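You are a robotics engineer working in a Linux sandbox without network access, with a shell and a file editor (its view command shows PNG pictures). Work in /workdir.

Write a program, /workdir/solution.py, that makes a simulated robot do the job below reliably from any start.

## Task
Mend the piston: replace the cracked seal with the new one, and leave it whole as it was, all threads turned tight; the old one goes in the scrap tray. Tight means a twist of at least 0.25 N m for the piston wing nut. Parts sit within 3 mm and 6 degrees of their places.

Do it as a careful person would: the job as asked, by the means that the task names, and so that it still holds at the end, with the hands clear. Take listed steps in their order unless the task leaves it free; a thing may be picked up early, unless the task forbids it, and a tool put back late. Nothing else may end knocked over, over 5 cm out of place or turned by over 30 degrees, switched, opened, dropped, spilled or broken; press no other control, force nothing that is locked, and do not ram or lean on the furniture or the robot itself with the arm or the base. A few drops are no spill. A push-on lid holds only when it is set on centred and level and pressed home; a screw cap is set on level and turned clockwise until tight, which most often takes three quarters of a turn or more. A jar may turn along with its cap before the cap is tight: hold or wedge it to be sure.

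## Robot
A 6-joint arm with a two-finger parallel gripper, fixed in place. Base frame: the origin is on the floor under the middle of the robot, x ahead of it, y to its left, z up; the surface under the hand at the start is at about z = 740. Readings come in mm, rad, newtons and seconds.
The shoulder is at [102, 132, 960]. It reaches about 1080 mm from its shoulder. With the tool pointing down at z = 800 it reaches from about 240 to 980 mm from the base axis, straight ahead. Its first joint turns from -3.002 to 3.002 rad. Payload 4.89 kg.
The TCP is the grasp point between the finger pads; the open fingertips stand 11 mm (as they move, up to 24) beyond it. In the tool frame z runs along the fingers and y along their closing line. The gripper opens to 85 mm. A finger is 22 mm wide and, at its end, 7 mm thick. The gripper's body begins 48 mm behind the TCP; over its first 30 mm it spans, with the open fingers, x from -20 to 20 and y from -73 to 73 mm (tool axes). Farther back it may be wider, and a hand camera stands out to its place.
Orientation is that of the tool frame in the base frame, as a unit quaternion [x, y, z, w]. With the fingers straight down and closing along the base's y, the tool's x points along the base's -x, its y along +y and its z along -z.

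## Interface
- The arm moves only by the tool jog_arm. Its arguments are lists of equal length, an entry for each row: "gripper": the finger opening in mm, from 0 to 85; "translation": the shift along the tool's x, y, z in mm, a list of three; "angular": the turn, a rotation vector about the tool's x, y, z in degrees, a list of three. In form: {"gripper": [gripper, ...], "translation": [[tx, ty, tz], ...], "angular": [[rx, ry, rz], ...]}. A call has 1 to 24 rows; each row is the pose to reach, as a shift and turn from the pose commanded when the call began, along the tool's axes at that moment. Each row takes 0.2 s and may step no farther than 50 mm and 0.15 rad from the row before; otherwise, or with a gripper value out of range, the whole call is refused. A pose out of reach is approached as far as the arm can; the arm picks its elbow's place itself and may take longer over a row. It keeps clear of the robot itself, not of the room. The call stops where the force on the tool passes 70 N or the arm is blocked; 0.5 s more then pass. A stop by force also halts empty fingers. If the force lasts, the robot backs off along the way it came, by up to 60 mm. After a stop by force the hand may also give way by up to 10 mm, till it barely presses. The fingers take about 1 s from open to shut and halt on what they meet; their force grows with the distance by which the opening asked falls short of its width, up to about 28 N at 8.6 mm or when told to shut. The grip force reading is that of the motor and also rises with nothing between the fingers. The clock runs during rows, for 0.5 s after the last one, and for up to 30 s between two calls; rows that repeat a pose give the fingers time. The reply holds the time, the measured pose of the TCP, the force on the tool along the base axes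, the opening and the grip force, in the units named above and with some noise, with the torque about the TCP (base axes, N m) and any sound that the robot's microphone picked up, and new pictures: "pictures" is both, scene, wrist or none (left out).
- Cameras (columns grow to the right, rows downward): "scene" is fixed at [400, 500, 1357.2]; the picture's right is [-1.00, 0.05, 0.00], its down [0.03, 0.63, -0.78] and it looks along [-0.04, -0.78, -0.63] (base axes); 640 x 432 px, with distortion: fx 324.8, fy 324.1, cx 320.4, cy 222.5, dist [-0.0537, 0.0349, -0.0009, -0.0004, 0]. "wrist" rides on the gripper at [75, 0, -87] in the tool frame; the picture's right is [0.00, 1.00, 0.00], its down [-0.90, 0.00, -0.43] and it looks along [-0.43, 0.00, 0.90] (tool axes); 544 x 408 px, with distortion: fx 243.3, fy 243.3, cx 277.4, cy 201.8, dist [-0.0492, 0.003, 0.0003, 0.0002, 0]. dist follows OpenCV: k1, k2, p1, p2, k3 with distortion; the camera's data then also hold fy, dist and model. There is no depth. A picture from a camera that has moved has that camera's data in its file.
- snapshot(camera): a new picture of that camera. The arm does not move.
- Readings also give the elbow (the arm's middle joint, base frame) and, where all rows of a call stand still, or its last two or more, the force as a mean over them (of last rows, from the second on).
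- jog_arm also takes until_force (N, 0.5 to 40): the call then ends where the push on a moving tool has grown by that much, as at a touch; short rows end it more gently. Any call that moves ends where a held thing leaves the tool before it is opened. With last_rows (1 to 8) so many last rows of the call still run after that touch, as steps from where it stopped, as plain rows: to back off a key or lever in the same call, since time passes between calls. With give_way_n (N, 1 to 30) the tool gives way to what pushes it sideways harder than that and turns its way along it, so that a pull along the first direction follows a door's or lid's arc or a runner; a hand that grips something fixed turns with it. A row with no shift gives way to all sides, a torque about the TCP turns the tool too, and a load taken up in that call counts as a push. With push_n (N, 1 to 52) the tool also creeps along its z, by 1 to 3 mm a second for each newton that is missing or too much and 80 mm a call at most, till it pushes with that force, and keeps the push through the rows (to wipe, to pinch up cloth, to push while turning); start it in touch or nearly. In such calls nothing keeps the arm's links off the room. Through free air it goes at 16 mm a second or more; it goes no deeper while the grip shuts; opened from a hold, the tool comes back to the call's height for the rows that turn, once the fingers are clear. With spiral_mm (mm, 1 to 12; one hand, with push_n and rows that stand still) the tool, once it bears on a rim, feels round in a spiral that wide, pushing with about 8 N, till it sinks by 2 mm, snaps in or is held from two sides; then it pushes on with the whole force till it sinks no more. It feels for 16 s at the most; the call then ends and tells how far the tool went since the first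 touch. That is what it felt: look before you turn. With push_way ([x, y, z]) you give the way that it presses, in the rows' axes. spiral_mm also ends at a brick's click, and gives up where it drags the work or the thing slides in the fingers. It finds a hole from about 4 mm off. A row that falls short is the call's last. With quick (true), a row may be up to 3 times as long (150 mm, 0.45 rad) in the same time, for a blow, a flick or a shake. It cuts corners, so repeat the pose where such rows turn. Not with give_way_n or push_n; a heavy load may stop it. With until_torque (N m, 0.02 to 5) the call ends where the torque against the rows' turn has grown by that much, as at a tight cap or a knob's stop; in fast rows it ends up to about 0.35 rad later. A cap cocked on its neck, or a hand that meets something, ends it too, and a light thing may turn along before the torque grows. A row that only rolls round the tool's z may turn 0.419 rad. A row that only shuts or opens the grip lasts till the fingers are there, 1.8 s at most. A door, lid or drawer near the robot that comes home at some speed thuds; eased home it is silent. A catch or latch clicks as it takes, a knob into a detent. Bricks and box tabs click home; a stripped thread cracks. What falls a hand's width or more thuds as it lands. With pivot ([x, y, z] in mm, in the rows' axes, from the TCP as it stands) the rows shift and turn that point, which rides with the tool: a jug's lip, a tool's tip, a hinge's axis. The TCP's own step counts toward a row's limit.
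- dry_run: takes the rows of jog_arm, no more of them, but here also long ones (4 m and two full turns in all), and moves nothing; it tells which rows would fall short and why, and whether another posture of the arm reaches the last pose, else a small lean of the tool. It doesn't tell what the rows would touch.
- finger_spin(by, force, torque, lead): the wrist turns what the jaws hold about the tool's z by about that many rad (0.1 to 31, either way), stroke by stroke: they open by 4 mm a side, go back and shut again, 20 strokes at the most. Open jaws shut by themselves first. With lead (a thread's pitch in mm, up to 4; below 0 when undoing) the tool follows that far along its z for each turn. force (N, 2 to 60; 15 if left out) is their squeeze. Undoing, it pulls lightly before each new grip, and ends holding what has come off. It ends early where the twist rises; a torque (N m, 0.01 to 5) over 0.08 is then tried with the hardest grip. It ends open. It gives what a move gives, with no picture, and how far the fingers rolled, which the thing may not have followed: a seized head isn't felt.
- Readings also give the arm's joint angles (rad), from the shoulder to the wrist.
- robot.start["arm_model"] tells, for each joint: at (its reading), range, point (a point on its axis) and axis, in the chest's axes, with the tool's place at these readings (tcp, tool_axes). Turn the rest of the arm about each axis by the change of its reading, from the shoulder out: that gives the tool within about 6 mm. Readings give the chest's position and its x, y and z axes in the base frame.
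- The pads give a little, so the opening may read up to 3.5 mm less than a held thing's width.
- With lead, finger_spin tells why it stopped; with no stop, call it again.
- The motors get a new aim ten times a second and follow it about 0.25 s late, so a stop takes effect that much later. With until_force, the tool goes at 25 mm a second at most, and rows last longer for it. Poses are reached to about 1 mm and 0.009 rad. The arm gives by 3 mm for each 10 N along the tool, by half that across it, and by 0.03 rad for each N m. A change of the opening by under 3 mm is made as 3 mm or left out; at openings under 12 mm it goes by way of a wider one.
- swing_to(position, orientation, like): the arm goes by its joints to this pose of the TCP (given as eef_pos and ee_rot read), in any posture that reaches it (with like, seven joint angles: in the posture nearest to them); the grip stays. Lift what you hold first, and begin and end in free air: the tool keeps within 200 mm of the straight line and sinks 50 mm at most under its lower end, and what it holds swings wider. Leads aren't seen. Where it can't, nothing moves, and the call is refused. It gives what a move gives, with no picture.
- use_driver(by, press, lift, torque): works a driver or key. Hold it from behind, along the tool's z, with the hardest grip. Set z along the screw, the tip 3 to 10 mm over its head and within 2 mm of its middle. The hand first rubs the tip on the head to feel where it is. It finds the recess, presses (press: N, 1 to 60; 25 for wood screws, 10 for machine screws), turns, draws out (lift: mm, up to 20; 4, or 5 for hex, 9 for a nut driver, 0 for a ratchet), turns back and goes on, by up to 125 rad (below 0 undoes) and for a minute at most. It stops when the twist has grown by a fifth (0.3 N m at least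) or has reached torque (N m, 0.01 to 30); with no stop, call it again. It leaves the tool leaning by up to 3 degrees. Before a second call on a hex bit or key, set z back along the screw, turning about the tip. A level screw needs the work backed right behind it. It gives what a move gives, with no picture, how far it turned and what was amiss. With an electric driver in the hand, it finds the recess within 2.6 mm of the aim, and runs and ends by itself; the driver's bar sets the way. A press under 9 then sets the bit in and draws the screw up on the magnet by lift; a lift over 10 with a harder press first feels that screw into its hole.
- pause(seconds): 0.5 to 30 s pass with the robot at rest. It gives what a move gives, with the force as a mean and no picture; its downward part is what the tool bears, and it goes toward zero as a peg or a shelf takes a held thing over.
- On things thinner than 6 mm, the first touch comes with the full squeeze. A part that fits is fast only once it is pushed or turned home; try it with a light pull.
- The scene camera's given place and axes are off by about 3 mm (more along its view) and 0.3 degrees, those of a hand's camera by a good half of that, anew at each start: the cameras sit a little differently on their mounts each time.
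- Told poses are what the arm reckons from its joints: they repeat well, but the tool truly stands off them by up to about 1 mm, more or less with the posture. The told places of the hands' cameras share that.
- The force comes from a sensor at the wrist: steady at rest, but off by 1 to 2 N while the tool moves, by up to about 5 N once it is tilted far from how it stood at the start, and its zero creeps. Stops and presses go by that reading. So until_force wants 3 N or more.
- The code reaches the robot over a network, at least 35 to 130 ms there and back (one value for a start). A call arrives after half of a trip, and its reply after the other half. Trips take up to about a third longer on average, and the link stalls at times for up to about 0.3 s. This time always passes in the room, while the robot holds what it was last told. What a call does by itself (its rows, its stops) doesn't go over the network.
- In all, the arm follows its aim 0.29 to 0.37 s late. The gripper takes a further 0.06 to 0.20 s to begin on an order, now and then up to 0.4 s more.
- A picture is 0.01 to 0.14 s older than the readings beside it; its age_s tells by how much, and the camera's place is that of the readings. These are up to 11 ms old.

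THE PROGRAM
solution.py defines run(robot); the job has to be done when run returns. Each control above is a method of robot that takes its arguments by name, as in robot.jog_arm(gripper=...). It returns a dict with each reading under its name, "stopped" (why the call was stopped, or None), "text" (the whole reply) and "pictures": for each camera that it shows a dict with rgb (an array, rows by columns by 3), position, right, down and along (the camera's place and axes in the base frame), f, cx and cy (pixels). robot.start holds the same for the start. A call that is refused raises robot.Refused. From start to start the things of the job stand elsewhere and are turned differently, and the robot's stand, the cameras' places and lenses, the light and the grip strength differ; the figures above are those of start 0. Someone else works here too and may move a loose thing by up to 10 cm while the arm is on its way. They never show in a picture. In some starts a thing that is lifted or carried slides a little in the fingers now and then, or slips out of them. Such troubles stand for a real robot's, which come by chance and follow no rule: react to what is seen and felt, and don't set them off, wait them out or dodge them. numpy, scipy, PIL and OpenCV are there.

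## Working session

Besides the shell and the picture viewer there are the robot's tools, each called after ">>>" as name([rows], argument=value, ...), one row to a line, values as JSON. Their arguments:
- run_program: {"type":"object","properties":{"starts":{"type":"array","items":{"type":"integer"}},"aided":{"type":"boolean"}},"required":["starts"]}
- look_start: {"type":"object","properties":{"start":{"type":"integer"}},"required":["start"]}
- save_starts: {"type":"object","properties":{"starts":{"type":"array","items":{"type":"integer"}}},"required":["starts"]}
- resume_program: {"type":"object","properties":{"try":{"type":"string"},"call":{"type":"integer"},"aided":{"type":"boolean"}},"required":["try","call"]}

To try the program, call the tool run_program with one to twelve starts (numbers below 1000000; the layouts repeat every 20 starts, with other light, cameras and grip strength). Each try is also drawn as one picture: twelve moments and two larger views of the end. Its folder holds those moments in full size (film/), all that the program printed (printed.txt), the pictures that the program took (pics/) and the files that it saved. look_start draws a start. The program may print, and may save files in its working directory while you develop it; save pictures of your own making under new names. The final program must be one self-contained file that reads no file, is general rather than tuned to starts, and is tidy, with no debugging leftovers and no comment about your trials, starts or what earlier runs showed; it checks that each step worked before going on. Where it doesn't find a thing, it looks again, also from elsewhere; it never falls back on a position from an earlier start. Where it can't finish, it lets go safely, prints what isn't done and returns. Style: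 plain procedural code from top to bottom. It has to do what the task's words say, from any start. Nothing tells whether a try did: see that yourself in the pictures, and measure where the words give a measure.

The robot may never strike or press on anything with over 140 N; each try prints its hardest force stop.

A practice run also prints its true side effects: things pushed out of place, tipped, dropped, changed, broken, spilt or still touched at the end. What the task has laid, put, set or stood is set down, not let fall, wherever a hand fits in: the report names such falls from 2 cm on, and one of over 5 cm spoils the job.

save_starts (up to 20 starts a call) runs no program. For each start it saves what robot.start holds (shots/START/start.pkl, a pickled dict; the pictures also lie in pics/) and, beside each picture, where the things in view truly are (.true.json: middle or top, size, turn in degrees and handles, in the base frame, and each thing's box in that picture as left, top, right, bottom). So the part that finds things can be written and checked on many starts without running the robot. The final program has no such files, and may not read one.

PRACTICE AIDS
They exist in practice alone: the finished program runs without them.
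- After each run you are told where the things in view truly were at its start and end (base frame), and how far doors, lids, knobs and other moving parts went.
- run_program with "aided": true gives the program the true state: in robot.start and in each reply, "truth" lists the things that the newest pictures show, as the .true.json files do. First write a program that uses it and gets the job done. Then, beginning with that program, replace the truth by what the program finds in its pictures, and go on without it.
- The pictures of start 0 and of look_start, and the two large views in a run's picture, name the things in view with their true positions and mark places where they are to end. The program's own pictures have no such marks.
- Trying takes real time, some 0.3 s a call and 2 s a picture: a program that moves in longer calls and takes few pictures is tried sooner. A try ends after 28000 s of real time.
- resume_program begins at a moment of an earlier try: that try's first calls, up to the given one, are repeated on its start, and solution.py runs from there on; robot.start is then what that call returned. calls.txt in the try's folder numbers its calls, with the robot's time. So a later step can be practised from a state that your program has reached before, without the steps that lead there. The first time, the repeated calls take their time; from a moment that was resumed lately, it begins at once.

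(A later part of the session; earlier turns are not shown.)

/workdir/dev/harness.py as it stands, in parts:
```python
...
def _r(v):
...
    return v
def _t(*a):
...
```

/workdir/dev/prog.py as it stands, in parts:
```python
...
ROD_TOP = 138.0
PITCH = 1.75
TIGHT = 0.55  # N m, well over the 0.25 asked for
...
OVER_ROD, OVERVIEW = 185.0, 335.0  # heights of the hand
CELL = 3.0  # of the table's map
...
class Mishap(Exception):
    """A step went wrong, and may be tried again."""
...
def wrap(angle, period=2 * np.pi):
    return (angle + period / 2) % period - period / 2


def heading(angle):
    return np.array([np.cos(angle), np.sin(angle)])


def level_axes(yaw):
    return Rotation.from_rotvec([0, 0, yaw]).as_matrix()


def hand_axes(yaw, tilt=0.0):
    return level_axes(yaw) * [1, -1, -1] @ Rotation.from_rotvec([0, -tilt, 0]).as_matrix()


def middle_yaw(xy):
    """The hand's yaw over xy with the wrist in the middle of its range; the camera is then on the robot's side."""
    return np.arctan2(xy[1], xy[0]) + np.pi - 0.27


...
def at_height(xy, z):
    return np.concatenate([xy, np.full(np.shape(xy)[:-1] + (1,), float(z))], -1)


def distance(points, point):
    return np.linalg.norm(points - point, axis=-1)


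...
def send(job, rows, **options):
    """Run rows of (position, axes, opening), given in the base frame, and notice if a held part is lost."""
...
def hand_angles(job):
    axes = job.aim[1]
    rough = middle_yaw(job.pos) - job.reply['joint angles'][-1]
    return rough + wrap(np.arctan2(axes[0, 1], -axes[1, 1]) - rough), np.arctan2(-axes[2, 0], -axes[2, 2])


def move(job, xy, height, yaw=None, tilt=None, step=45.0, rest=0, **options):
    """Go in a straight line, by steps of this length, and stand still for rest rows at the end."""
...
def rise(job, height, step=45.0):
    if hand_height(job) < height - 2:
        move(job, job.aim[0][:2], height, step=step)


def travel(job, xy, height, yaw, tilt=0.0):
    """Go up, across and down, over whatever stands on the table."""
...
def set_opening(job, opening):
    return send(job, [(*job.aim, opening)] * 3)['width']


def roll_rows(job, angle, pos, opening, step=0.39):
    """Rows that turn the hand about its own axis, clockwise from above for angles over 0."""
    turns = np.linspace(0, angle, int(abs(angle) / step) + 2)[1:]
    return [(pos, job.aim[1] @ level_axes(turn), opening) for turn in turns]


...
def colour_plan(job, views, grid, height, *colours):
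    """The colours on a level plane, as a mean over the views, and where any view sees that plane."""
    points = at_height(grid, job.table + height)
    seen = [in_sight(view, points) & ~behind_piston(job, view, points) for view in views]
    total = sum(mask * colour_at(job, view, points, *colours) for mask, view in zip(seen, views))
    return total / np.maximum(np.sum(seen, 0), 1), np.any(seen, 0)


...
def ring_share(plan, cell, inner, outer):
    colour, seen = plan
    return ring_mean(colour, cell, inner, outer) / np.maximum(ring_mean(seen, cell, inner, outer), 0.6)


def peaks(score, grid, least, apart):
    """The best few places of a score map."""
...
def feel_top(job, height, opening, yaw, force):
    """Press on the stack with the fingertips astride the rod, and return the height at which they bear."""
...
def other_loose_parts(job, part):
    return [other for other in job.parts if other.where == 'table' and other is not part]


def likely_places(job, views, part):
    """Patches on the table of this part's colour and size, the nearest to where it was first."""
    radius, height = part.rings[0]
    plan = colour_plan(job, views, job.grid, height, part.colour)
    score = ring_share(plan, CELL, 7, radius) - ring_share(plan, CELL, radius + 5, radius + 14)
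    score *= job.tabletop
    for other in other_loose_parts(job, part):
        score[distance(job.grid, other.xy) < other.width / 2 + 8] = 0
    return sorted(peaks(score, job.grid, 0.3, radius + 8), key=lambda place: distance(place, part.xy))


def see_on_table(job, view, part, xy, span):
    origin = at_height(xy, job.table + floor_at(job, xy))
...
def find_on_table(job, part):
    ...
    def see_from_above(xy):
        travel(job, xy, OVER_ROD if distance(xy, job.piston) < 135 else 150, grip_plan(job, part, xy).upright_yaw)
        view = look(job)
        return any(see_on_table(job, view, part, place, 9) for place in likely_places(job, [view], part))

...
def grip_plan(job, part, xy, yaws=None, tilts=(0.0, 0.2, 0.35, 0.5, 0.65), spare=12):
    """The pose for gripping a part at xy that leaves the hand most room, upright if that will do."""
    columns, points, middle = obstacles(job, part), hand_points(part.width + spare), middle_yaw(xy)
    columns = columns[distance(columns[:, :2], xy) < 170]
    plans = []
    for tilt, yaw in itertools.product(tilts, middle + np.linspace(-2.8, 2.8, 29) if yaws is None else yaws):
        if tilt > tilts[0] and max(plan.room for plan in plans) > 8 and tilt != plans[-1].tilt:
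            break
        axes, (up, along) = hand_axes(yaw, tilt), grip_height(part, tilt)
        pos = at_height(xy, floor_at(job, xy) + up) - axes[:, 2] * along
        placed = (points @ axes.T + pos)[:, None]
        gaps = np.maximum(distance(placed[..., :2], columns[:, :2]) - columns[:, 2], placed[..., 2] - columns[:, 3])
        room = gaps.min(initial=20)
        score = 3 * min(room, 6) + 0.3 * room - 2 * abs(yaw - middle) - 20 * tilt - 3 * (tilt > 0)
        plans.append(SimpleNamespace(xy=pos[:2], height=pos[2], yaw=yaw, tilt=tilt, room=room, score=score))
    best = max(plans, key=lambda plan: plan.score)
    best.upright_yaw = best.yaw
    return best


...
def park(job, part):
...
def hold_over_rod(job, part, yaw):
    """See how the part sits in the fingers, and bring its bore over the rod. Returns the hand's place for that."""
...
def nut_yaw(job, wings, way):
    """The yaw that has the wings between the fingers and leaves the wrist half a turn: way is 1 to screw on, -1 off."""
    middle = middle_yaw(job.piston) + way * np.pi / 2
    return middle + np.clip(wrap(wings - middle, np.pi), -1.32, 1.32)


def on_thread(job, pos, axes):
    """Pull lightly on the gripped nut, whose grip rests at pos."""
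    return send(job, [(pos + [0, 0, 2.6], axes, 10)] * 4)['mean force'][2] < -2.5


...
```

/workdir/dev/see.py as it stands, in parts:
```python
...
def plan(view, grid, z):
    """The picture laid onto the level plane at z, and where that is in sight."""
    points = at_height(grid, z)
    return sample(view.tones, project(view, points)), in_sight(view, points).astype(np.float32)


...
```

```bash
    for _ in range(20):
        move(job, job.piston, nut.level + nut.hang, yaw, step=15)
        nut.level = min(nut.level + PITCH / 2, ROD_TOP)
        pos = at_height(job.piston, job.table + nut.level + nut.hang)
        send(job, [(*job.aim, 10)] * 2 + roll_rows(job, -np.pi, pos, 10))
        if not on_thread(job, pos, job.aim[1]):
            job.held, nut.where = nut, 'hand'
            move(job, job.piston, OVER_ROD, step=10)
            return
        send(job, [(pos, job.aim[1], opening) for opening in (10, 58, 58)] + roll_rows(job, np.pi, pos, 58))
    raise GiveUp('the wing nut does not come off')


def start_thread(job, nut, yaw):
    """Set the nut on the rod's end and give it its first half turn."""
    xy = hold_over_rod(job, nut, yaw)
    for _ in range(3):
        move(job, xy, ROD_TOP + nut.hang - 7, step=1.5, until_force=4)
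        pos = job.pos - [0, 0, PITCH / 2]
        pos[:2] = job.piston
        send(job, roll_rows(job, np.pi, pos - [0, 0, 1.5], 10), until_torque=0.5)
        if on_thread(job, pos, job.aim[1]):
            job.held, nut.where, nut.xy = None, 'lost', job.piston
            return pos
        rise(job, ROD_TOP + nut.hang + 5)
        move(job, xy, ROD_TOP + nut.hang + 5, yaw)
    rise(job, OVER_ROD)
    park(job, nut)
    raise Mishap('the wing nut did not take the thread')


def screw_on(job, nut):
    """Run the nut down by half turns, then tighten it by small steps until the twist is well over what is asked."""
    yaw = nut_yaw(job, job.first_wings + 0.05, 1)
    pos = start_thread(job, nut, yaw)
    lowest = pos[2] - (ROD_TOP - nut.seat) + PITCH / 2
    for stroke in range(1, 18):
        send(job, [(pos, job.aim[1], opening) for opening in (10, 58, 58)])
        send(job, roll_rows(job, hand_angles(job)[0] - yaw, pos, 58))
        move(job, job.piston, pos[2] - job.table, yaw)
        pos = at_height(job.piston, max(pos[2] - PITCH / 2, lowest))
        rows = [(*job.aim, 10)] * 3 + roll_rows(job, np.pi, pos, 10, 0.39 if stroke < 11 else 0.16)
        if send(job, rows, until_torque=0.5)['stopped']:
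            break
    twist = 0
    for _ in range(20):
        twist = send(job, roll_rows(job, 0.04, job.aim[0], 10) * 4)['wrist_torque'][2]
        if twist > TIGHT:
            break
    set_opening(job, 58)
    rise(job, OVER_ROD)
    if not find_on_rod(job, nut, ROD_TOP - nut.seat) or nut.level > nut.seat + 2.5 or twist <= TIGHT:
        raise Mishap('the wing nut is not down and tight')


# ---------------------------------------------------------------- the job

def bring(job, part, deliver):
    """Take a part from wherever it is and deliver it, starting afresh after a mishap."""
    for _ in range(8):
        try:
            if part.where == 'lost':
                find_lost(job, part)
            if part.where == 'rod':
                (unscrew if part.name == 'wing nut' else take_off)(job, part)
            elif part.where == 'table':
                pick_up(job, part)
            deliver(job, part)
            return
        except Mishap as mishap:
            print(f'Trying again: {mishap}.')
            rise(job, OVER_ROD, step=15)
    raise GiveUp(f'the {part.name} could not be handled')


def make_part(name, seat, where, xy):
    return SimpleNamespace(name=name, seat=seat, level=seat, where=where, xy=xy, yaw=0.0, **SHAPES[name])


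def is_cracked(job, seal):
    """The cracked seal has gone dark; a sound one is tan."""
    travel(job, job.piston, OVER_ROD, middle_yaw(job.piston))
    view, face = look(job), circle(17, seal.height) + at_height(job.piston, job.table + seal.seat)
    return colour_at(job, view, face, 'black', 'steel').mean() > colour_at(job, view, face, 'tan').mean()


def mend(job):
    find_piston(job)
    stack = [make_part(name, seat, 'rod', job.piston) for name, seat in STACK]
    nut, new_seal = stack[0], make_part('seal', None, 'lost', job.piston)
    job.parts = stack + [new_seal]
    measure_piston(job)
    measure_height(job, nut)
    job.first_wings = nut.yaw
    if not find_on_table(job, new_seal):
        raise GiveUp('the new seal was not found')

    parked = []
    for part in stack:
        if part.name == 'seal' and is_cracked(job, part):
            break
        bring(job, part, park)
        parked.append(part)
    else:
        raise GiveUp('neither seal looks cracked')
    old_seal, old_seal.colour, new_seal.seat = part, 'black', part.seat
    bring(job, old_seal, scrap)
    job.to_do.remove('scrap the cracked seal')

    bring(job, new_seal, put_on)
    job.to_do.remove('fit the new seal')
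    for part in reversed(parked[1:]):
        bring(job, part, put_on)
    job.to_do.remove('put the other parts back')
    bring(job, nut, screw_on)
    job.to_do.remove('tighten the wing nut')

    if not (find_on_table(job, old_seal) and find_tray(job, survey(job)) and in_tray(job, old_seal.xy)):
        job.to_do.append('scrap the cracked seal')
        bring(job, old_seal, scrap)
        job.to_do.clear()


def withdraw(job):
    """Set down what the hand still holds, and lift it clear."""
    try:
        if job.held:
            rise(job, OVER_ROD, step=10)
            park(job, job.held)
    except (Mishap, GiveUp) as trouble:
        print(f'While letting go: {trouble}.')
    if job.held:
        move(job, job.pos[:2], job.held.hang - 5, step=5, until_force=5)
    job.held = None
    set_opening(job, max(job.opening, min(job.reply['width'] + 12, 85)))
    rise(job, OVERVIEW - 60)


def run(robot):
    pos, axes = read_pose(robot.start)
    job = SimpleNamespace(
        robot=robot, reply=robot.start, pos=pos, axes=axes, aim=(pos, axes), opening=85.0, held=None,
        table=ROUGH_TABLE, wood=USUAL_WOOD, camera_error=np.zeros(3), piston=pos[:2], parts=[],
        to_do=['scrap the cracked seal', 'fit the new seal', 'put the other parts back', 'tighten the wing nut'])
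    try:
        mend(job)
    except (Mishap, GiveUp, robot.Refused) as trouble:
        print(f'Stopping: {trouble}. Not done: {", ".join(job.to_do)}.')
    else:
        print('The piston is mended.')
    withdraw(job)
E
cat > dev/harness.py <<'E'


# ================= dev harness =================
import pickle as _pk, inspect as _in, time as _tm
_LOG=[]; _TR=open('trace.txt','w'); _S=SimpleNamespace(job=None,truth=[],reply=None)
def _r(v):
    if isinstance(v,SimpleNamespace): return {k:_r(x) for k,x in vars(v).items() if k not in('axes','rings','rgb','light','tones')}
    if isinstance(v,np.ndarray): return v.round(2).tolist() if v.size<7 else '..'
    if isinstance(v,(float,np.floating)): return round(float(v),2)
    if isinstance(v,(list,tuple)): return [_r(x) for x in v[:5]]
    if isinstance(v,np.bool_): return bool(v)
    return v
def _t(*a):
    print('%6.1f c%d p%d'%(_S.reply['time_s'],_S.calls,len(_LOG)-1),*a,file=_TR,flush=True)
def _who():
    return '<'.join(f.function for f in _in.stack()[2:] if f.function in globals() and f.function[0]!='_' and f.function not in('send','move','look','run','mend','bring','travel'))
class _Robot:
    def __init__(s,r): s.r=r; s.start=r.start; s.Refused=r.Refused; _S.reply=r.start; _S.calls=0
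    def snapshot(s,camera):
        _S.calls+=1; r=s.r.snapshot(camera=camera); pic=dict(r['pictures'][camera]); pic.pop('rgb'); _S.truth=[t for t in r.get('truth',[]) if 'centre' in t]
        cv2.imwrite('d%03d.png'%len(_LOG),r['pictures'][camera]['rgb'][...,::-1]); j=_S.job
        _LOG.append(dict(tag=_who(),pic=pic,truth=_S.truth,pos=j.pos,axes=j.axes,width=j.reply['width'],t=j.reply['time_s'],held=j.held and j.held.name,table=j.table,piston=j.piston,cam=j.camera_error.copy(),wood=j.wood))
        _pk.dump(_LOG,open('log.pkl','wb')); return r
    def jog_arm(s,**k):
        if '_inject' in globals(): k=_inject(s,k,_who()) or k
        _S.calls+=1; r=_S.reply=s.r.jog_arm(**k)
        if r['stopped'] or 'heard' in r['text']: _t('   jog',_who(),r['eef_pos'],r['contact_force'],r['wrist_torque'][2],r['width'],(r['stopped'] or '')[:60],[l for l in r['text'].split('\n') if 'heard' in l or 'went since' in l])
        return r
def _trace(name,show):
    f=globals()[name]
    def _g(*a,**k):
        out=f(*a,**k); _t(name,*show(out,*a,**k)); return out
    globals()[name]=_g
_N={'wing nut':'piston wing nut','follower':'brass follower','spacer':'piston spacer','seal':'seal'}
def _err(fit,part):
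    c=[t for t in _S.truth if t['name'].endswith(_N[part.name])]
    if not c: return None
    mid=fit.place+fit.axes[:,2]*part.height/2; t=min(c,key=lambda t:distance(mid,t['centre']))
    return _r(mid-t['centre']),t['tilt']
_trace('fit_part',lambda o,job,view,part,*a,**k:(_who().split('<')[:2],part.name,_r(o),'ERR',_err(o,part)))
_trace('fit_piston',lambda o,*a:(_r(o),))
_trace('measure_height',lambda o,job,*a:(_r(job.piston),_r(job.table),_r(job.camera_error)))
_trace('feel_top',lambda o,job,h,*a:(_r(o-h),))
_trace('on_thread',lambda o,job,*a:(o,job.reply['mean force'],job.reply['width']))
_trace('find_tray',lambda o,job,*a:(o,o and _r(job.tray),[t['centre'] for t in _S.truth if 'tray' in t['name']]))
_trace('likely_places',lambda o,job,v,part:(part.name,_r(o)))
_trace('grip_plan',lambda o,job,part,*a,**k:(part.name,_r(o)))
_trace('close_on',lambda o,job,part,*a:(part.name,job.reply['width'],_r(part.hang),job.reply['contact_force']))
_trace('bring',lambda o,job,part,d:(part.name,d.__name__,'DONE'))
_mend=mend
def mend(job):
    _S.job=job; _mend(job)
_print=print
def print(*a,**k):
    _print(*a,**k)
    if 'file' not in k: _t('PRINT',*a)
_run=run
def run(robot):
    _run(_Robot(robot)); _print('calls',_S.calls,'pics',len(_LOG),'t',_S.reply['time_s'])
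E
cat > dev/build.sh <<'E'
#!/bin/sh
cd /workdir; cat dev/prog.py dev/harness.py $1 > solution.py; python3 -c "import ast;ast.parse(open('solution.py').read())"
E
chmod +x dev/build.sh; dev/build.sh; python3 -m pyflakes dev/prog.py 2>&1 | head
```

```text
python3.13: No module named pyflakes
```

>>> run_program(starts=[0], aided=true)

```text
start 0: the program ran to its end; ended at 491 s after 292 calls; force stops 0; side effects: none; picture: runs/014_start0/film.png
truly, at the start (base frame, mm): seal middle [492.0, 14.0, 747.0], turned 137.0 degrees; piston spacer middle [600.0, -150.0, 841.0], turned -90.0 degrees; seal middle [600.0, -150.0, 850.0], turned -90.0 degrees; brass follower middle [600.0, -150.0, 862.0], turned -90.0 degrees; piston wing nut middle [600.0, -150.0, 878.0], turned -90.0 degrees; cracked seal middle [600.0, -150.0, 822.0], turned -90.0 degrees; scrap top [493.0, -247.0, 744.0], turned -113.0 degrees; scrap tray middle [493.0, -247.0, 753.0], turned -113.0 degrees
truly, at the end (base frame, mm): seal middle [601.0, -150.0, 822.0], turned 122.0 degrees; piston spacer middle [600.0, -150.0, 841.0], turned -102.0 degrees; seal middle [601.0, -150.0, 850.0], turned -89.0 degrees; brass follower middle [600.0, -149.0, 862.0], turned -91.0 degrees; piston wing nut middle [503.0, -102.0, 751.0], turned -26.0 degrees; cracked seal middle [495.0, -245.0, 751.0], turned -124.0 degrees; scrap top [493.0, -247.0, 744.0], turned -113.0 degrees; scrap tray middle [493.0, -247.0, 753.0], turned -113.0 degrees
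Trying again: the spacer is no longer where it was.
Stopping: row 1 steps farther than a row can; nothing moved. Not done: tighten the wing nut.
calls 292 pics 43 t 490.9
```

```bash
cd /workdir; cut -c1-250 runs/014_start0/trace.txt | sed "s/'//g; s/np.float64//g" | grep -v "on_thread True"
```

```text
   3.6 c5 p2 fit_piston {place: [597.31, -147.58, 742.18], quality: 0.47, x: 1.31, y: -7.58, z: 2.18}
  16.6 c14 p6 fit_piston {place: [598.42, -150.87, 741.5], quality: 0.38, x: 1.12, y: -3.29, z: 1.5}
  16.6 c14 p6 fit_piston {place: [598.87, -147.93, 739.68], quality: 0.44, x: 1.57, y: -0.35, z: -0.32}
  16.6 c14 p6 fit_piston {place: [598.76, -147.99, 740.13], quality: 0.37, x: 1.45, y: -0.41, z: 0.13}
  16.6 c14 p6 fit_piston {place: [601.15, -148.21, 740.36], quality: 0.38, x: 3.84, y: -0.63, z: 0.36}
  21.2 c17 p7 fit_part [find_on_rod, measure_height] wing nut {place: [598.98, -148.78, 871.11], quality: 0.36, x: -0.88, y: 0.53, z: 2.88, rz: 1.56, colour: 1.0, found: True, yaw: 1.56} ERR ([-1.02, 1.22, 4.61], 0)
  31.1 c22 p7    jog feel_top<measure_height [600.3, -149.1, 889.4] [-0.7, -1.0, 1.1] 0.0 34.4 stopped in row 9: the force on the tool changed by as much a []
  31.1 c22 p7 feel_top -0.48
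  32.1 c23 p7 measure_height [599.86, -149.31] 739.74 [-1.64, -0.6, 0.48]
  47.3 c31 p10 find_tray True {xy: [494.96, -244.82], half: [55.0, 52.88]} [[493.0, -247.0, 753.0]]
  47.3 c31 p10 likely_places seal [[494.86, 12.69]]
  47.3 c31 p10 grip_plan seal {xy: [494.86, 12.69], height: 20.9, yaw: 2.9, tilt: 0.0, room: 20.0, score: 24.0, upright_yaw: 2.9}
  54.1 c34 p11 likely_places seal [[488.86, 15.69]]
  54.1 c34 p11 fit_part [see_on_table, find_on_table] seal {place: [491.18, 14.1, 739.74], quality: 0.52, x: 2.33, y: -1.59, colour: 0.97, found: True, yaw: 0.0} ERR ([-0.82, 0.1, -0.26], 0)
 187.1 c88 p11 on_thread False [0.52, -3.31, -1.18] 22.1
 192.4 c91 p12 grip_plan wing nut {xy: [500.86, -101.31], height: 25.1, yaw: 2.67, tilt: 0.0, room: 20.0, score: 24.0, upright_yaw: 2.67}
 198.5 c95 p12    jog set_down<park [500.8, -101.0, 765.2] [0.1, -0.4, 0.6] 0.0 22.1 stopped in row 6: the force on the tool changed by as much a []
 201.5 c98 p13 fit_part [see_on_table, set_down] wing nut {place: [500.87, -100.4, 739.74], quality: 0.46, x: 0.01, y: 0.91, rz: -0.85, colour: 1.0, found: True, yaw: -0.85} ERR ([-1.13, 0.6, 0.24], 0)
 201.5 c98 p13 bring wing nut park DONE
 210.6 c103 p13 close_on follower 41.6 24.46 [-0.3, -0.9, 0.4]
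 214.2 c106 p14 grip_plan follower {xy: [560.86, -44.31], height: 23.4, yaw: 2.79, tilt: 0.0, room: 17.53, score: 23.26, upright_yaw: 2.79}
 220.2 c110 p14    jog set_down<park [561.6, -44.1, 764.5] [0.2, -0.4, 0.4] 0.0 41.6 stopped in row 6: the force on the tool changed by as much a []
 222.9 c113 p15 fit_part [see_on_table, set_down] follower {place: [562.05, -43.8, 739.74], quality: 0.59, x: 1.19, y: 0.51, colour: 1.0, found: True, yaw: 0.0} ERR ([0.05, 0.2, -0.26], 0)
 222.9 c113 p15 bring follower park DONE
 233.6 c120 p16 close_on seal 55.6 21.66 [-1.2, -2.5, 0.7]
 237.7 c123 p17 grip_plan seal {xy: [644.86, -47.31], height: 20.9, yaw: 3.4, tilt: 0.0, room: 19.52, score: 22.66, upright_yaw: 3.4}
 244.7 c127 p17    jog set_down<park [644.7, -47.6, 761.7] [-0.2, -0.5, 0.5] 0.01 55.6 stopped in row 7: the force on the tool changed by as much a []
 247.6 c130 p18 fit_part [see_on_table, set_down] seal {place: [645.11, -46.73, 739.74], quality: 0.46, x: 0.26, y: 0.58, colour: 0.97, found: True, yaw: 0.0} ERR ([-0.89, 0.27, -0.26], 0)
 247.6 c130 p18 bring seal park DONE
 258.0 c135 p18 close_on spacer 45.1 23.66 [0.1, -0.1, -0.3]
 262.6 c138 p19 grip_plan spacer {xy: [611.86, -260.31], height: 22.69, yaw: 2.47, tilt: 0.0, room: 20.0, score: 24.0, upright_yaw: 2.47}
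 268.8 c142 p19    jog set_down<park [612.1, -260.2, 763.3] [-0.1, -0.6, 0.1] 0.01 45.1 stopped in row 7: the force on the tool changed by as much a []
 271.8 c145 p20 fit_part [see_on_table, set_down] spacer {place: [612.74, -260.09, 739.74], quality: 0.53, x: 0.88, y: 0.22, colour: 1.0, found: True, yaw: 0.0} ERR ([-0.26, -0.09, -0.26], 0)
 271.8 c145 p20 bring spacer park DONE
 283.7 c152 p21 close_on seal 55.2 22.36 [-0.2, -1.6, 0.6]
 290.6 c156 p22 find_tray True {xy: [494.73, -245.36], half: [55.0, 52.1]} [[493.0, -247.0, 753.0]]
 290.6 c156 p22 grip_plan seal {xy: [494.73, -245.36], height: 24.9, yaw: 2.01, tilt: 0.0, room: 8.36, score: 19.71, upright_yaw: 2.01}
 299.7 c160 p22    jog set_down<scrap [494.7, -245.5, 766.1] [0.1, -1.4, 1.0] -0.01 55.2 stopped in row 6: the force on the tool changed by as much a []
 302.6 c163 p23 fit_part [see_on_table, set_down] seal {place: [494.55, -244.63, 743.74], quality: 0.58, x: -0.18, y: 0.74, colour: 1.0, found: True, yaw: 0.0} ERR ([-0.45, 0.37, -0.26], 0)
 302.6 c163 p23 bring seal scrap DONE
 304.1 c164 p23 grip_plan seal {xy: [491.18, 14.1], height: 20.9, yaw: 2.9, tilt: 0.0, room: 20.0, score: 24.0, upright_yaw: 2.9}
 308.9 c168 p24 likely_places seal [[488.86, 15.69]]
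 308.9 c168 p24 fit_part [see_on_table, find_on_table] seal {place: [491.49, 14.02, 739.74], quality: 0.53, x: 2.63, y: -1.67, colour: 1.0, found: True, yaw: 0.0} ERR ([-0.51, 0.02, -0.26], 0)
 308.9 c168 p24 grip_plan seal {xy: [491.49, 14.02], height: 20.9, yaw: 2.9, tilt: 0.0, room: 20.0, score: 24.0, upright_yaw: 2.9}
 311.2 c171 p25 fit_part [see_on_table, pick_up] seal {place: [491.94, 14.32, 739.74], quality: 0.52, x: 0.45, y: 0.29, colour: 0.98, found: True, yaw: 0.0} ERR ([-0.06, 0.32, -0.26], 0)
 315.7 c173 p25 close_on seal 54.8 20.56 [0.0, -0.6, -0.1]
 319.9 c177 p26 fit_part [hold_over_rod, put_on] seal {place: [626.37, -101.31, 903.95], quality: 0.41, x: 0.84, y: -0.65, ry: -0.02, colour: 0.98, found: True, yaw: 2.62} ERR ([-0.55, 0.59, -0.05], 0)
 338.3 c186 p26    jog feel_top<put_on [600.5, -149.3, 852.1] [-0.4, -1.0, 0.8] 0.0 26.0 stopped in row 13: the force on the tool changed by as much  []
 338.3 c186 p26 feel_top -0.06
 339.2 c187 p26 bring seal put_on DONE
 341.2 c188 p26 grip_plan spacer {xy: [612.74, -260.09], height: 22.69, yaw: 2.47, tilt: 0.0, room: 20.0, score: 24.0, upright_yaw: 2.47}
 343.9 c191 p27 likely_places spacer [[611.86, -260.31], [398.86, -308.31], [797.86, -125.31], [836.86, -332.31], [779.86, -29.31]]
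 343.9 c191 p27 fit_part [see_on_table, find_on_table] spacer {place: [611.62, -260.06, 739.74], quality: 0.6, x: -0.24, y: 0.25, colour: 1.0, found: True, yaw: 0.0} ERR ([-1.38, -0.06, -0.26], 0)
 343.9 c191 p27 grip_plan spacer {xy: [611.62, -260.06], height: 22.69, yaw: 2.47, tilt: 0.0, room: 20.0, score: 24.0, upright_yaw: 2.47}
 346.5 c194 p28 fit_part [see_on_table, pick_up] spacer {place: [614.4, -262.41, 739.74], quality: 0.03, x: 2.78, y: -2.35, colour: 0.0, found: False, yaw: 0.0} ERR ([-68.6, -11.41, -0.26], 0)
 346.5 c194 p28 PRINT Trying again: the spacer is no longer where it was.
 350.3 c196 p28 grip_plan spacer {xy: [611.62, -260.06], height: 22.69, yaw: 2.47, tilt: 0.0, room: 20.0, score: 24.0, upright_yaw: 2.47}
 351.3 c198 p29 likely_places spacer [[692.86, -248.31], [398.86, -305.31], [830.86, -326.31], [797.86, -125.31], [782.86, -29.31]]
 351.3 c198 p29 fit_part [see_on_table, find_on_table] spacer {place: [694.06, -248.62, 739.74], quality: 0.6, x: 1.2, y: -0.31, colour: 1.0, found: True, yaw: 0.0} ERR ([-1.94, 1.38, -0.26], 0)
 351.3 c198 p29 grip_plan spacer {xy: [694.06, -248.62], height: 22.69, yaw: 2.73, tilt: 0.0, room: 19.78, score: 23.53, upright_yaw: 2.73}
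 354.1 c201 p30 fit_part [see_on_table, pick_up] spacer {place: [695.9, -248.88, 739.74], quality: 0.57, x: 1.84, y: -0.26, colour: 0.98, found: True, yaw: 0.0} ERR ([-0.1, 1.12, -0.26], 0)
 358.6 c203 p30 close_on spacer 43.7 22.66 [-0.3, -0.4, -0.3]
 362.7 c207 p31 fit_part [hold_over_rod, put_on] spacer {place: [573.03, -196.25, 901.74], quality: 0.46, x: -0.32, y: -0.92, ry: -0.0, colour: 0.96, found: True, yaw: 2.63} ERR ([1.07, 0.72, -0.26], 0)
 380.6 c216 p31    jog feel_top<put_on [600.3, -149.1, 876.1] [-0.2, -0.7, 1.6] 0.01 26.0 stopped in row 12: the force on the tool changed by as much  []
 380.6 c216 p31 feel_top -0.06
 381.6 c217 p31 bring spacer put_on DONE
 383.6 c218 p31 grip_plan seal {xy: [645.11, -46.73], height: 20.9, yaw: 3.4, tilt: 0.0, room: 20.0, score: 22.8, upright_yaw: 3.4}
 386.5 c221 p32 likely_places seal [[641.86, -47.31]]
 386.5 c221 p32 fit_part [see_on_table, find_on_table] seal {place: [644.81, -47.32, 739.74], quality: 0.55, x: 2.96, y: -0.01, colour: 0.95, found: True, yaw: 0.0} ERR ([-1.19, -0.32, -0.26], 0)
 386.5 c221 p32 grip_plan seal {xy: [644.81, -47.32], height: 20.9, yaw: 3.4, tilt: 0.0, room: 19.48, score: 22.64, upright_yaw: 3.4}
 389.1 c224 p33 fit_part [see_on_table, pick_up] seal {place: [645.4, -46.59, 739.74], quality: 0.47, x: 0.58, y: 0.73, colour: 0.96, found: True, yaw: 0.0} ERR ([-0.6, 0.41, -0.26], 0)
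 393.5 c226 p33 close_on seal 55.2 21.46 [0.6, -1.0, -0.2]
 398.2 c230 p34 fit_part [hold_over_rod, put_on] seal {place: [626.06, -99.88, 903.75], quality: 0.4, x: 1.62, y: -0.73, ry: -0.03, colour: 0.99, found: True, yaw: 2.63} ERR ([-0.74, 0.98, -0.25], 0)
 415.4 c239 p34    jog feel_top<put_on [599.4, -149.4, 880.3] [0.5, -1.4, 0.6] 0.02 26.0 stopped in row 13: the force on the tool changed by as much  []
 415.4 c239 p34 feel_top 0.14
 416.4 c240 p34 bring seal put_on DONE
 418.2 c241 p34 grip_plan follower {xy: [562.05, -43.8], height: 23.4, yaw: 2.79, tilt: 0.0, room: 18.4, score: 23.52, upright_yaw: 2.79}
 420.6 c244 p35 likely_places follower [[560.86, -44.31]]
 420.6 c244 p35 fit_part [see_on_table, find_on_table] follower {place: [561.13, -43.85, 739.74], quality: 0.61, x: 0.27, y: 0.47, colour: 1.0, found: True, yaw: 0.0} ERR ([-0.87, 0.15, -0.26], 0)
 420.6 c244 p35 grip_plan follower {xy: [561.13, -43.85], height: 23.4, yaw: 2.79, tilt: 0.0, room: 18.01, score: 23.4, upright_yaw: 2.79}
 423.1 c247 p36 fit_part [see_on_table, pick_up] follower {place: [562.33, -43.72, 739.74], quality: 0.61, x: 1.21, y: 0.13, colour: 1.0, found: True, yaw: 0.0} ERR ([0.33, 0.28, -0.26], 0)
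 427.6 c249 p36 close_on follower 41.6 23.06 [0.1, -0.4, -0.3]
 431.5 c253 p37 fit_part [hold_over_rod, put_on] follower {place: [628.11, -101.58, 901.44], quality: 0.55, x: -0.36, y: -0.8, ry: 0.01, colour: 1.0, found: True, yaw: 2.63} ERR ([0.06, 0.45, -0.56], 0)
 448.0 c262 p37    jog feel_top<put_on [599.6, -149.3, 890.2] [0.4, -0.9, 1.1] 0.03 26.0 stopped in row 13: the force on the tool changed by as much  []
 448.0 c262 p37 feel_top 0.04
 448.9 c263 p37 bring follower put_on DONE
 450.5 c264 p37 grip_plan wing nut {xy: [500.87, -100.4], height: 25.1, yaw: 2.67, tilt: 0.0, room: 20.0, score: 24.0, upright_yaw: 2.67}
 452.9 c267 p38 likely_places wing nut [[500.86, -101.31]]
 452.9 c267 p38 fit_part [see_on_table, find_on_table] wing nut {place: [500.34, -100.45, 739.74], quality: 0.37, x: -0.52, y: 0.87, rz: -0.87, colour: 1.0, found: True, yaw: -0.87} ERR ([-1.66, 0.55, 0.24], 0)
 452.9 c267 p38 grip_plan wing nut {xy: [500.34, -100.45], height: 25.1, yaw: 2.27, tilt: 0.0, room: 20.0, score: 23.2, upright_yaw: 2.27}
 456.0 c270 p39 fit_part [see_on_table, pick_up] wing nut {place: [501.2, -100.08, 739.74], quality: 0.47, x: 0.86, y: 0.37, rz: -0.86, colour: 1.0, found: True, yaw: -0.86} ERR ([-0.8, 0.92, 0.24], 0)
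 460.5 c272 p39 close_on wing nut 23.5 25.46 [0.5, -0.9, 0.4]
 467.9 c276 p40 fit_part [hold_over_rod, start_thread] wing nut {place: [544.77, -150.12, 898.85], quality: 0.35, x: -2.09, y: -0.28, rz: 0.0, colour: 1.0, found: True, yaw: -1.53} ERR ([-0.2, 0.88, 0.35], 0)
 472.3 c279 p40    jog start_thread<screw_on [599.7, -151.3, 902.7] [0.2, -0.4, -0.3] 0.01 23.5 stopped in row 6: the force on the tool changed by as much a []
 472.3 c280 p40 PRINT Stopping: row 1 steps farther than a row can; nothing moved. Not done: tighten the wing nut.
 478.1 c283 p41 grip_plan wing nut {xy: [500.86, -101.31], height: 25.1, yaw: 2.67, tilt: 0.0, room: 20.0, score: 24.0, upright_yaw: 2.67}
 484.1 c287 p41    jog set_down<park<withdraw [501.0, -101.4, 765.9] [0.7, -0.5, 0.4] 0.01 23.5 stopped in row 6: the force on the tool changed by as much a []
 487.0 c290 p42 fit_part [see_on_table, set_down] wing nut {place: [501.91, -101.23, 739.74], quality: 0.49, x: 1.05, y: 0.09, rz: -0.46, colour: 1.0, found: True, yaw: -0.46} ERR ([-1.09, 0.77, 0.24], 0)
```

```bash
cd /workdir; cat > dev/ed.py <<'E'
def sub(a,b,f='/workdir/dev/prog.py',n=1):
    s=open(f).read(); assert s.count(a)>=1,('missing',a[:60]); assert n==0 or s.count(a)==n,('count',s.count(a),a[:60]); open(f,'w').write(s.replace(a,b))
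def fn(name,new,f='/workdir/dev/prog.py'):
    import re
    s=open(f).read(); a=s.index('\ndef %s('%name)+1; m=re.search(r'\n\n\n(?=\S)',s[a:]); b=a+m.start() if m else len(s)-1
    open(f,'w').write(s[:a]+new.strip('\n')+s[b:] if new.strip() else s[:a]+s[b+3:])
E
python3 - <<'E'
import sys; sys.path.insert(0,'dev')
from ed import *
fn('roll_rows','''
def roll_rows(job, angle, pos, opening, step=0.39):
    """Rows that go to pos and turn the hand about its own axis, clockwise from above for angles over 0."""
    return [(pos, job.aim[1] @ level_axes(turn), opening) for turn in np.linspace(0, angle, int(abs(angle) / step) + 2)]
''')
fn('likely_places','''
def likely_places(job, views, part):
    """Patches on the table of this part's colour and size, the nearest to where it was first."""
    radius, height = part.rings[0]
    own = colour_plan(job, views, job.grid, height, part.colour)
    ground, seen = colour_plan(job, views, job.grid, height, 'any wood', 'orange', 'green')
    foreign = np.maximum(own[0], seen - ground), seen
    score = job.tabletop * (ring_share(own, CELL, 7, radius) - ring_share(foreign, CELL, radius + 5, radius + 14))
    for other in other_loose_parts(job, part):
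        score[distance(job.grid, other.xy) < other.width / 2 + 8] = 0
    return sorted(peaks(score, job.grid, 0.3, radius + 8), key=lambda place: distance(place, part.xy))
''')
sub('''        travel(job, xy, OVER_ROD if distance(xy, job.piston) < 135 else 150, grip_plan(job, part, xy).upright_yaw)
''','''        plan = grip_plan(job, part, xy)
        if plan.room < -10:
            return False
        travel(job, xy, OVER_ROD if distance(xy, job.piston) < 135 else 150, plan.yaw)
''')
sub('''    best = max(plans, key=lambda plan: plan.score)
    best.upright_yaw = best.yaw
    return best
''','''    return max(plans, key=lambda plan: plan.score)
''')
sub('''        send(job, [(*job.aim, 10)] * 2 + roll_rows(job, -np.pi, pos, 10))''','''        send(job, [(*job.aim, 10)] + roll_rows(job, -np.pi, pos, 10))''')
sub('''        send(job, [(pos, job.aim[1], opening) for opening in (10, 58, 58)] + roll_rows(job, np.pi, pos, 58))''','''        send(job, [(pos, job.aim[1], 10)] + roll_rows(job, np.pi, pos, 58))''')
fn('start_thread','''
def start_thread(job, nut, yaw):
    """Set the nut on the rod's end and give it its first half turn. Returns the hand's height after that."""
    xy = hold_over_rod(job, nut, yaw)
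    off_centre = (xy - job.piston) @ heading(yaw)
    for _ in range(2):
        move(job, xy, ROD_TOP + nut.hang - 7, step=1.5, rest=2, until_force=4)
        level = job.pos[2] - PITCH / 2
        send(job, [(at_height(job.piston + off_centre * heading(turn), level - 1.5), hand_axes(turn), 10)
                   for turn in np.linspace(yaw, yaw - np.pi, 24)], until_torque=0.5)
        if on_thread(job, at_height(job.aim[0][:2], level), job.aim[1]):
            job.held, nut.where, nut.xy = None, 'lost', job.piston
            return level
        rise(job, ROD_TOP + nut.hang + 5)
        move(job, xy, ROD_TOP + nut.hang + 5, yaw)
    rise(job, OVER_ROD)
    park(job, nut)
    raise Mishap('the wing nut did not take the thread')
''')
fn('screw_on','''
def screw_on(job, nut):
    """Run the nut down by half turns, then tighten it by small steps until the twist is well over what is asked."""
    yaw = nut_yaw(job, job.first_wings + 0.05, 1)
    level = start_thread(job, nut, yaw)
    for stroke in range(1, 18):
        pos = at_height(job.piston, level - min(stroke - 1, 11) * PITCH / 2)
        send(job, [(at_height(job.aim[0][:2], pos[2]), job.aim[1], opening) for opening in (10, 58)]
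             + roll_rows(job, hand_angles(job)[0] - yaw, pos, 58))
        move(job, job.piston, pos[2] - job.table, yaw)
        rows = [(*job.aim, 10)] * 2 + roll_rows(job, np.pi, pos - [0, 0, PITCH / 2], 10, 0.39 if stroke < 11 else 0.16)
        if send(job, rows, until_torque=0.5)['stopped']:
            break
    for _ in range(20):
        twist = send(job, roll_rows(job, 0.04, job.aim[0], 10)[1:] * 4)['wrist_torque'][2]
        if twist > TIGHT:
            break
    set_opening(job, 58)
    rise(job, OVER_ROD)
    across = nut_yaw(job, hand_angles(job)[0] + np.pi / 2, 0)
    travel(job, job.piston, OVER_ROD, across)
    top = feel_top(job, nut.seat + nut.height, 30, across, 5)
    rise(job, OVER_ROD)
    if twist <= TIGHT or abs(top - nut.seat - nut.height) > 2:
        raise Mishap('the wing nut is not down and tight')
    nut.where, nut.level = 'rod', nut.seat
''')
sub('''    """The yaw that has the wings between the fingers and leaves the wrist half a turn: way is 1 to screw on, -1 off."""
    middle = middle_yaw(job.piston) + way * np.pi / 2
    return middle + np.clip(wrap(wings - middle, np.pi), -1.32, 1.32)''','''    """The yaw that has the wings between the fingers and leaves the wrist half a turn: way is 1 to screw on, -1 off."""
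    middle = middle_yaw(job.piston)
    return middle + np.clip(way * np.pi / 2 + wrap(wings - middle - way * np.pi / 2, np.pi), -2.9, 2.9)''')
sub("_trace('feel_top'","_ls=least_squares\ndef least_squares(*a,**k):\n    r=_ls(*a,**k); _t('calib',_r(r.x),'miss',_r(abs(r.fun).max())); return r\n_trace('feel_top'",'/workdir/dev/harness.py')
E
dev/build.sh
```

```text
(no output)
```

>>> run_program(starts=[0,12,13,15,16,17], aided=true)

```text
start 0: the program ran to its end; ended at 1460 s after 685 calls; force stops 0; side effects: none; picture: runs/015_start0/film.png
truly, at the start (base frame, mm): seal middle [492.0, 14.0, 747.0], turned 137.0 degrees; piston spacer middle [600.0, -150.0, 841.0], turned -90.0 degrees; seal middle [600.0, -150.0, 850.0], turned -90.0 degrees; brass follower middle [600.0, -150.0, 862.0], turned -90.0 degrees; piston wing nut middle [600.0, -150.0, 878.0], turned -90.0 degrees; cracked seal middle [600.0, -150.0, 822.0], turned -90.0 degrees; scrap top [493.0, -247.0, 744.0], turned -113.0 degrees; scrap tray middle [493.0, -247.0, 753.0], turned -113.0 degrees
truly, at the end (base frame, mm): seal middle [601.0, -150.0, 822.0], turned 123.0 degrees; piston spacer middle [600.0, -151.0, 841.0], turned -91.0 degrees; seal middle [601.0, -150.0, 850.0], turned -90.0 degrees; brass follower middle [600.0, -151.0, 862.0], turned -102.0 degrees; piston wing nut middle [600.0, -150.0, 878.0], turned -93.0 degrees; cracked seal middle [495.0, -246.0, 751.0], turned -124.0 degrees; scrap top [493.0, -247.0, 744.0], turned -113.0 degrees; scrap tray middle [493.0, -247.0, 753.0], turned -113.0 degrees; pump piston leaflet middle [912.0, -208.0, 873.0], turned -78.0 degrees
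Trying again: the follower is no longer where it was.
Trying again: the fingertips met nothing on the rod.
Trying again: the fingertips met nothing on the rod.
Trying again: the fingertips met nothing on the rod.
Trying again: the wing nut slipped out of the fingers.
The piston is mended.
calls 685 pics 52 t 1460.0

start 12: the program ran to its end; ended at 945 s after 475 calls; force stops 0; side effects: none; picture: runs/015_start12/film.png
truly, at the start (base frame, mm): seal middle [689.0, -89.0, 747.0], turned -126.0 degrees; piston spacer middle [750.0, -250.0, 841.0], turned -90.0 degrees; seal middle [750.0, -250.0, 850.0], turned -90.0 degrees; brass follower middle [750.0, -250.0, 862.0], turned -90.0 degrees; piston wing nut middle [750.0, -250.0, 878.0], turned -90.0 degrees; cracked seal middle [750.0, -250.0, 822.0], turned -90.0 degrees; scrap top [842.0, -345.0, 744.0], turned -79.0 degrees
truly, at the end (base frame, mm): seal middle [750.0, -251.0, 822.0], turned -104.0 degrees; piston spacer middle [750.0, -250.0, 841.0], turned -91.0 degrees; seal middle [750.0, -250.0, 850.0], turned -90.0 degrees; brass follower middle [751.0, -250.0, 862.0], turned -90.0 degrees; piston wing nut middle [750.0, -250.0, 878.0], turned -90.0 degrees; cracked seal middle [844.0, -344.0, 751.0], turned -93.0 degrees; scrap top [842.0, -345.0, 744.0], turned -79.0 degrees; scrap tray middle [842.0, -345.0, 753.0], turned -79.0 degrees; pump piston leaflet middle [1022.0, -238.0, 873.0], turned -91.0 degrees
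Trying again: the fingertips met nothing on the rod.
Trying again: the wing nut did not take the thread.
The piston is mended.
calls 475 pics 50 t 944.6

start 13: the program ran to its end; ended at 597 s after 335 calls; force stops 0; side effects: none; picture: runs/015_start13/film.png
truly, at the start (base frame, mm): seal middle [661.0, -102.0, 747.0], turned -119.0 degrees; piston spacer middle [700.0, -200.0, 841.0], turned -90.0 degrees; seal middle [700.0, -200.0, 850.0], turned -90.0 degrees; brass follower middle [700.0, -200.0, 862.0], turned -90.0 degrees; piston wing nut middle [700.0, -200.0, 878.0], turned -90.0 degrees; cracked seal middle [700.0, -200.0, 822.0], turned -90.0 degrees; scrap top [743.0, -369.0, 744.0], turned -62.0 degrees
truly, at the end (base frame, mm): seal middle [700.0, -201.0, 822.0], turned -126.0 degrees; piston spacer middle [700.0, -200.0, 841.0], turned -90.0 degrees; seal middle [701.0, -201.0, 850.0], turned 1.0 degrees; brass follower middle [700.0, -200.0, 862.0], turned -90.0 degrees; piston wing nut middle [700.0, -200.0, 878.0], turned 89.0 degrees; cracked seal middle [745.0, -368.0, 751.0], turned -77.0 degrees; scrap top [743.0, -369.0, 744.0], turned -62.0 degrees; pump piston leaflet middle [979.0, -226.0, 873.0], turned -91.0 degrees; scrap tray middle [743.0, -369.0, 753.0], turned -62.0 degrees
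The piston is mended.
calls 335 pics 43 t 597.1

start 15: the program ran to its end; ended at 632 s after 338 calls; force stops 0; side effects: none; picture: runs/015_start15/film.png
truly, at the start (base frame, mm): seal middle [502.0, -31.0, 747.0], turned 53.0 degrees; seal middle [600.0, -200.0, 850.0], turned -90.0 degrees; brass follower middle [600.0, -200.0, 862.0], turned -90.0 degrees; piston wing nut middle [600.0, -200.0, 878.0], turned -90.0 degrees; cracked seal middle [600.0, -200.0, 822.0], turned -90.0 degrees; scrap top [697.0, -320.0, 744.0], turned -124.0 degrees; post knob middle [470.0, -645.0, 753.0], turned -90.0 degrees; post knob middle [470.0, -705.0, 753.0], turned -90.0 degrees
truly, at the end (base frame, mm): seal middle [600.0, -201.0, 822.0], turned 41.0 degrees; seal middle [600.0, -201.0, 850.0], turned -90.0 degrees; brass follower middle [600.0, -201.0, 862.0], turned -90.0 degrees; piston wing nut middle [600.0, -200.0, 878.0], turned 85.0 degrees; cracked seal middle [699.0, -318.0, 751.0], turned -131.0 degrees; scrap top [697.0, -320.0, 744.0], turned -124.0 degrees; scrap tray middle [697.0, -320.0, 753.0], turned -124.0 degrees; pump piston leaflet middle [935.0, -307.0, 873.0], turned -87.0 degrees
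The piston is mended.
calls 338 pics 43 t 632.4

start 16: the program ran to its end; ended at 659 s after 339 calls; force stops 0; side effects: none; picture: runs/015_start16/film.png
truly, at the start (base frame, mm): seal middle [735.0, -86.0, 747.0], turned 72.0 degrees; piston spacer middle [750.0, -200.0, 841.0], turned -90.0 degrees; seal middle [750.0, -200.0, 850.0], turned -90.0 degrees; brass follower middle [750.0, -200.0, 862.0], turned -90.0 degrees; piston wing nut middle [750.0, -200.0, 878.0], turned -90.0 degrees; cracked seal middle [750.0, -200.0, 822.0], turned -90.0 degrees; scrap top [772.0, -376.0, 744.0], turned -114.0 degrees
truly, at the end (base frame, mm): seal middle [751.0, -200.0, 822.0], turned 63.0 degrees; piston spacer middle [750.0, -200.0, 841.0], turned -93.0 degrees; seal middle [750.0, -200.0, 850.0], turned -86.0 degrees; brass follower middle [750.0, -200.0, 862.0], turned -86.0 degrees; piston wing nut middle [750.0, -200.0, 878.0], turned 81.0 degrees; cracked seal middle [773.0, -374.0, 751.0], turned -124.0 degrees; scrap top [772.0, -376.0, 744.0], turned -114.0 degrees; scrap tray middle [772.0, -376.0, 753.0], turned -114.0 degrees; pump piston leaflet middle [1052.0, -271.0, 873.0], turned -94.0 degrees
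The piston is mended.
calls 339 pics 43 t 659.2

start 17: the program ran to its end; ended at 323 s after 168 calls; force stops 0; side effects: none; picture: runs/015_start17/film.png
truly, at the start (base frame, mm): seal middle [782.0, -61.0, 747.0], turned -27.0 degrees; piston spacer middle [800.0, -200.0, 841.0], turned -90.0 degrees; seal middle [800.0, -200.0, 850.0], turned -90.0 degrees; brass follower middle [800.0, -200.0, 862.0], turned -90.0 degrees; piston wing nut middle [800.0, -200.0, 878.0], turned -90.0 degrees; cracked seal middle [800.0, -200.0, 822.0], turned -90.0 degrees; scrap top [881.0, -268.0, 744.0], turned -112.0 degrees
truly, at the end (base frame, mm): seal middle [782.0, -61.0, 747.0], turned -27.0 degrees; piston spacer middle [800.0, -200.0, 841.0], turned -90.0 degrees; seal middle [800.0, -200.0, 850.0], turned -90.0 degrees; brass follower middle [800.0, -200.0, 862.0], turned -90.0 degrees; piston wing nut middle [749.0, -194.0, 751.0], turned 106.0 degrees; cracked seal middle [800.0, -200.0, 822.0], turned -90.0 degrees; scrap top [881.0, -268.0, 744.0], turned -112.0 degrees; scrap tray middle [881.0, -268.0, 753.0], turned -112.0 degrees; pump piston leaflet middle [1076.0, -189.0, 873.0], turned -89.0 degrees
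Trying again: the wing nut slipped out of the fingers.
Trying again: the wing nut slipped out of the fingers.
Trying again: the wing nut slipped out of the fingers.
Trying again: the wing nut slipped out of the fingers.
Trying again: the wing nut slipped out of the fingers.
Trying again: the wing nut slipped out of the fingers.
Trying again: the wing nut slipped out of the fingers.
Trying again: the wing nut slipped out of the fingers.
Stopping: the wing nut could not be handled. Not done: scrap the cracked seal, fit the new seal, put the other parts back, tighten the wing nut.
calls 168 pics 19 t 322.9
```

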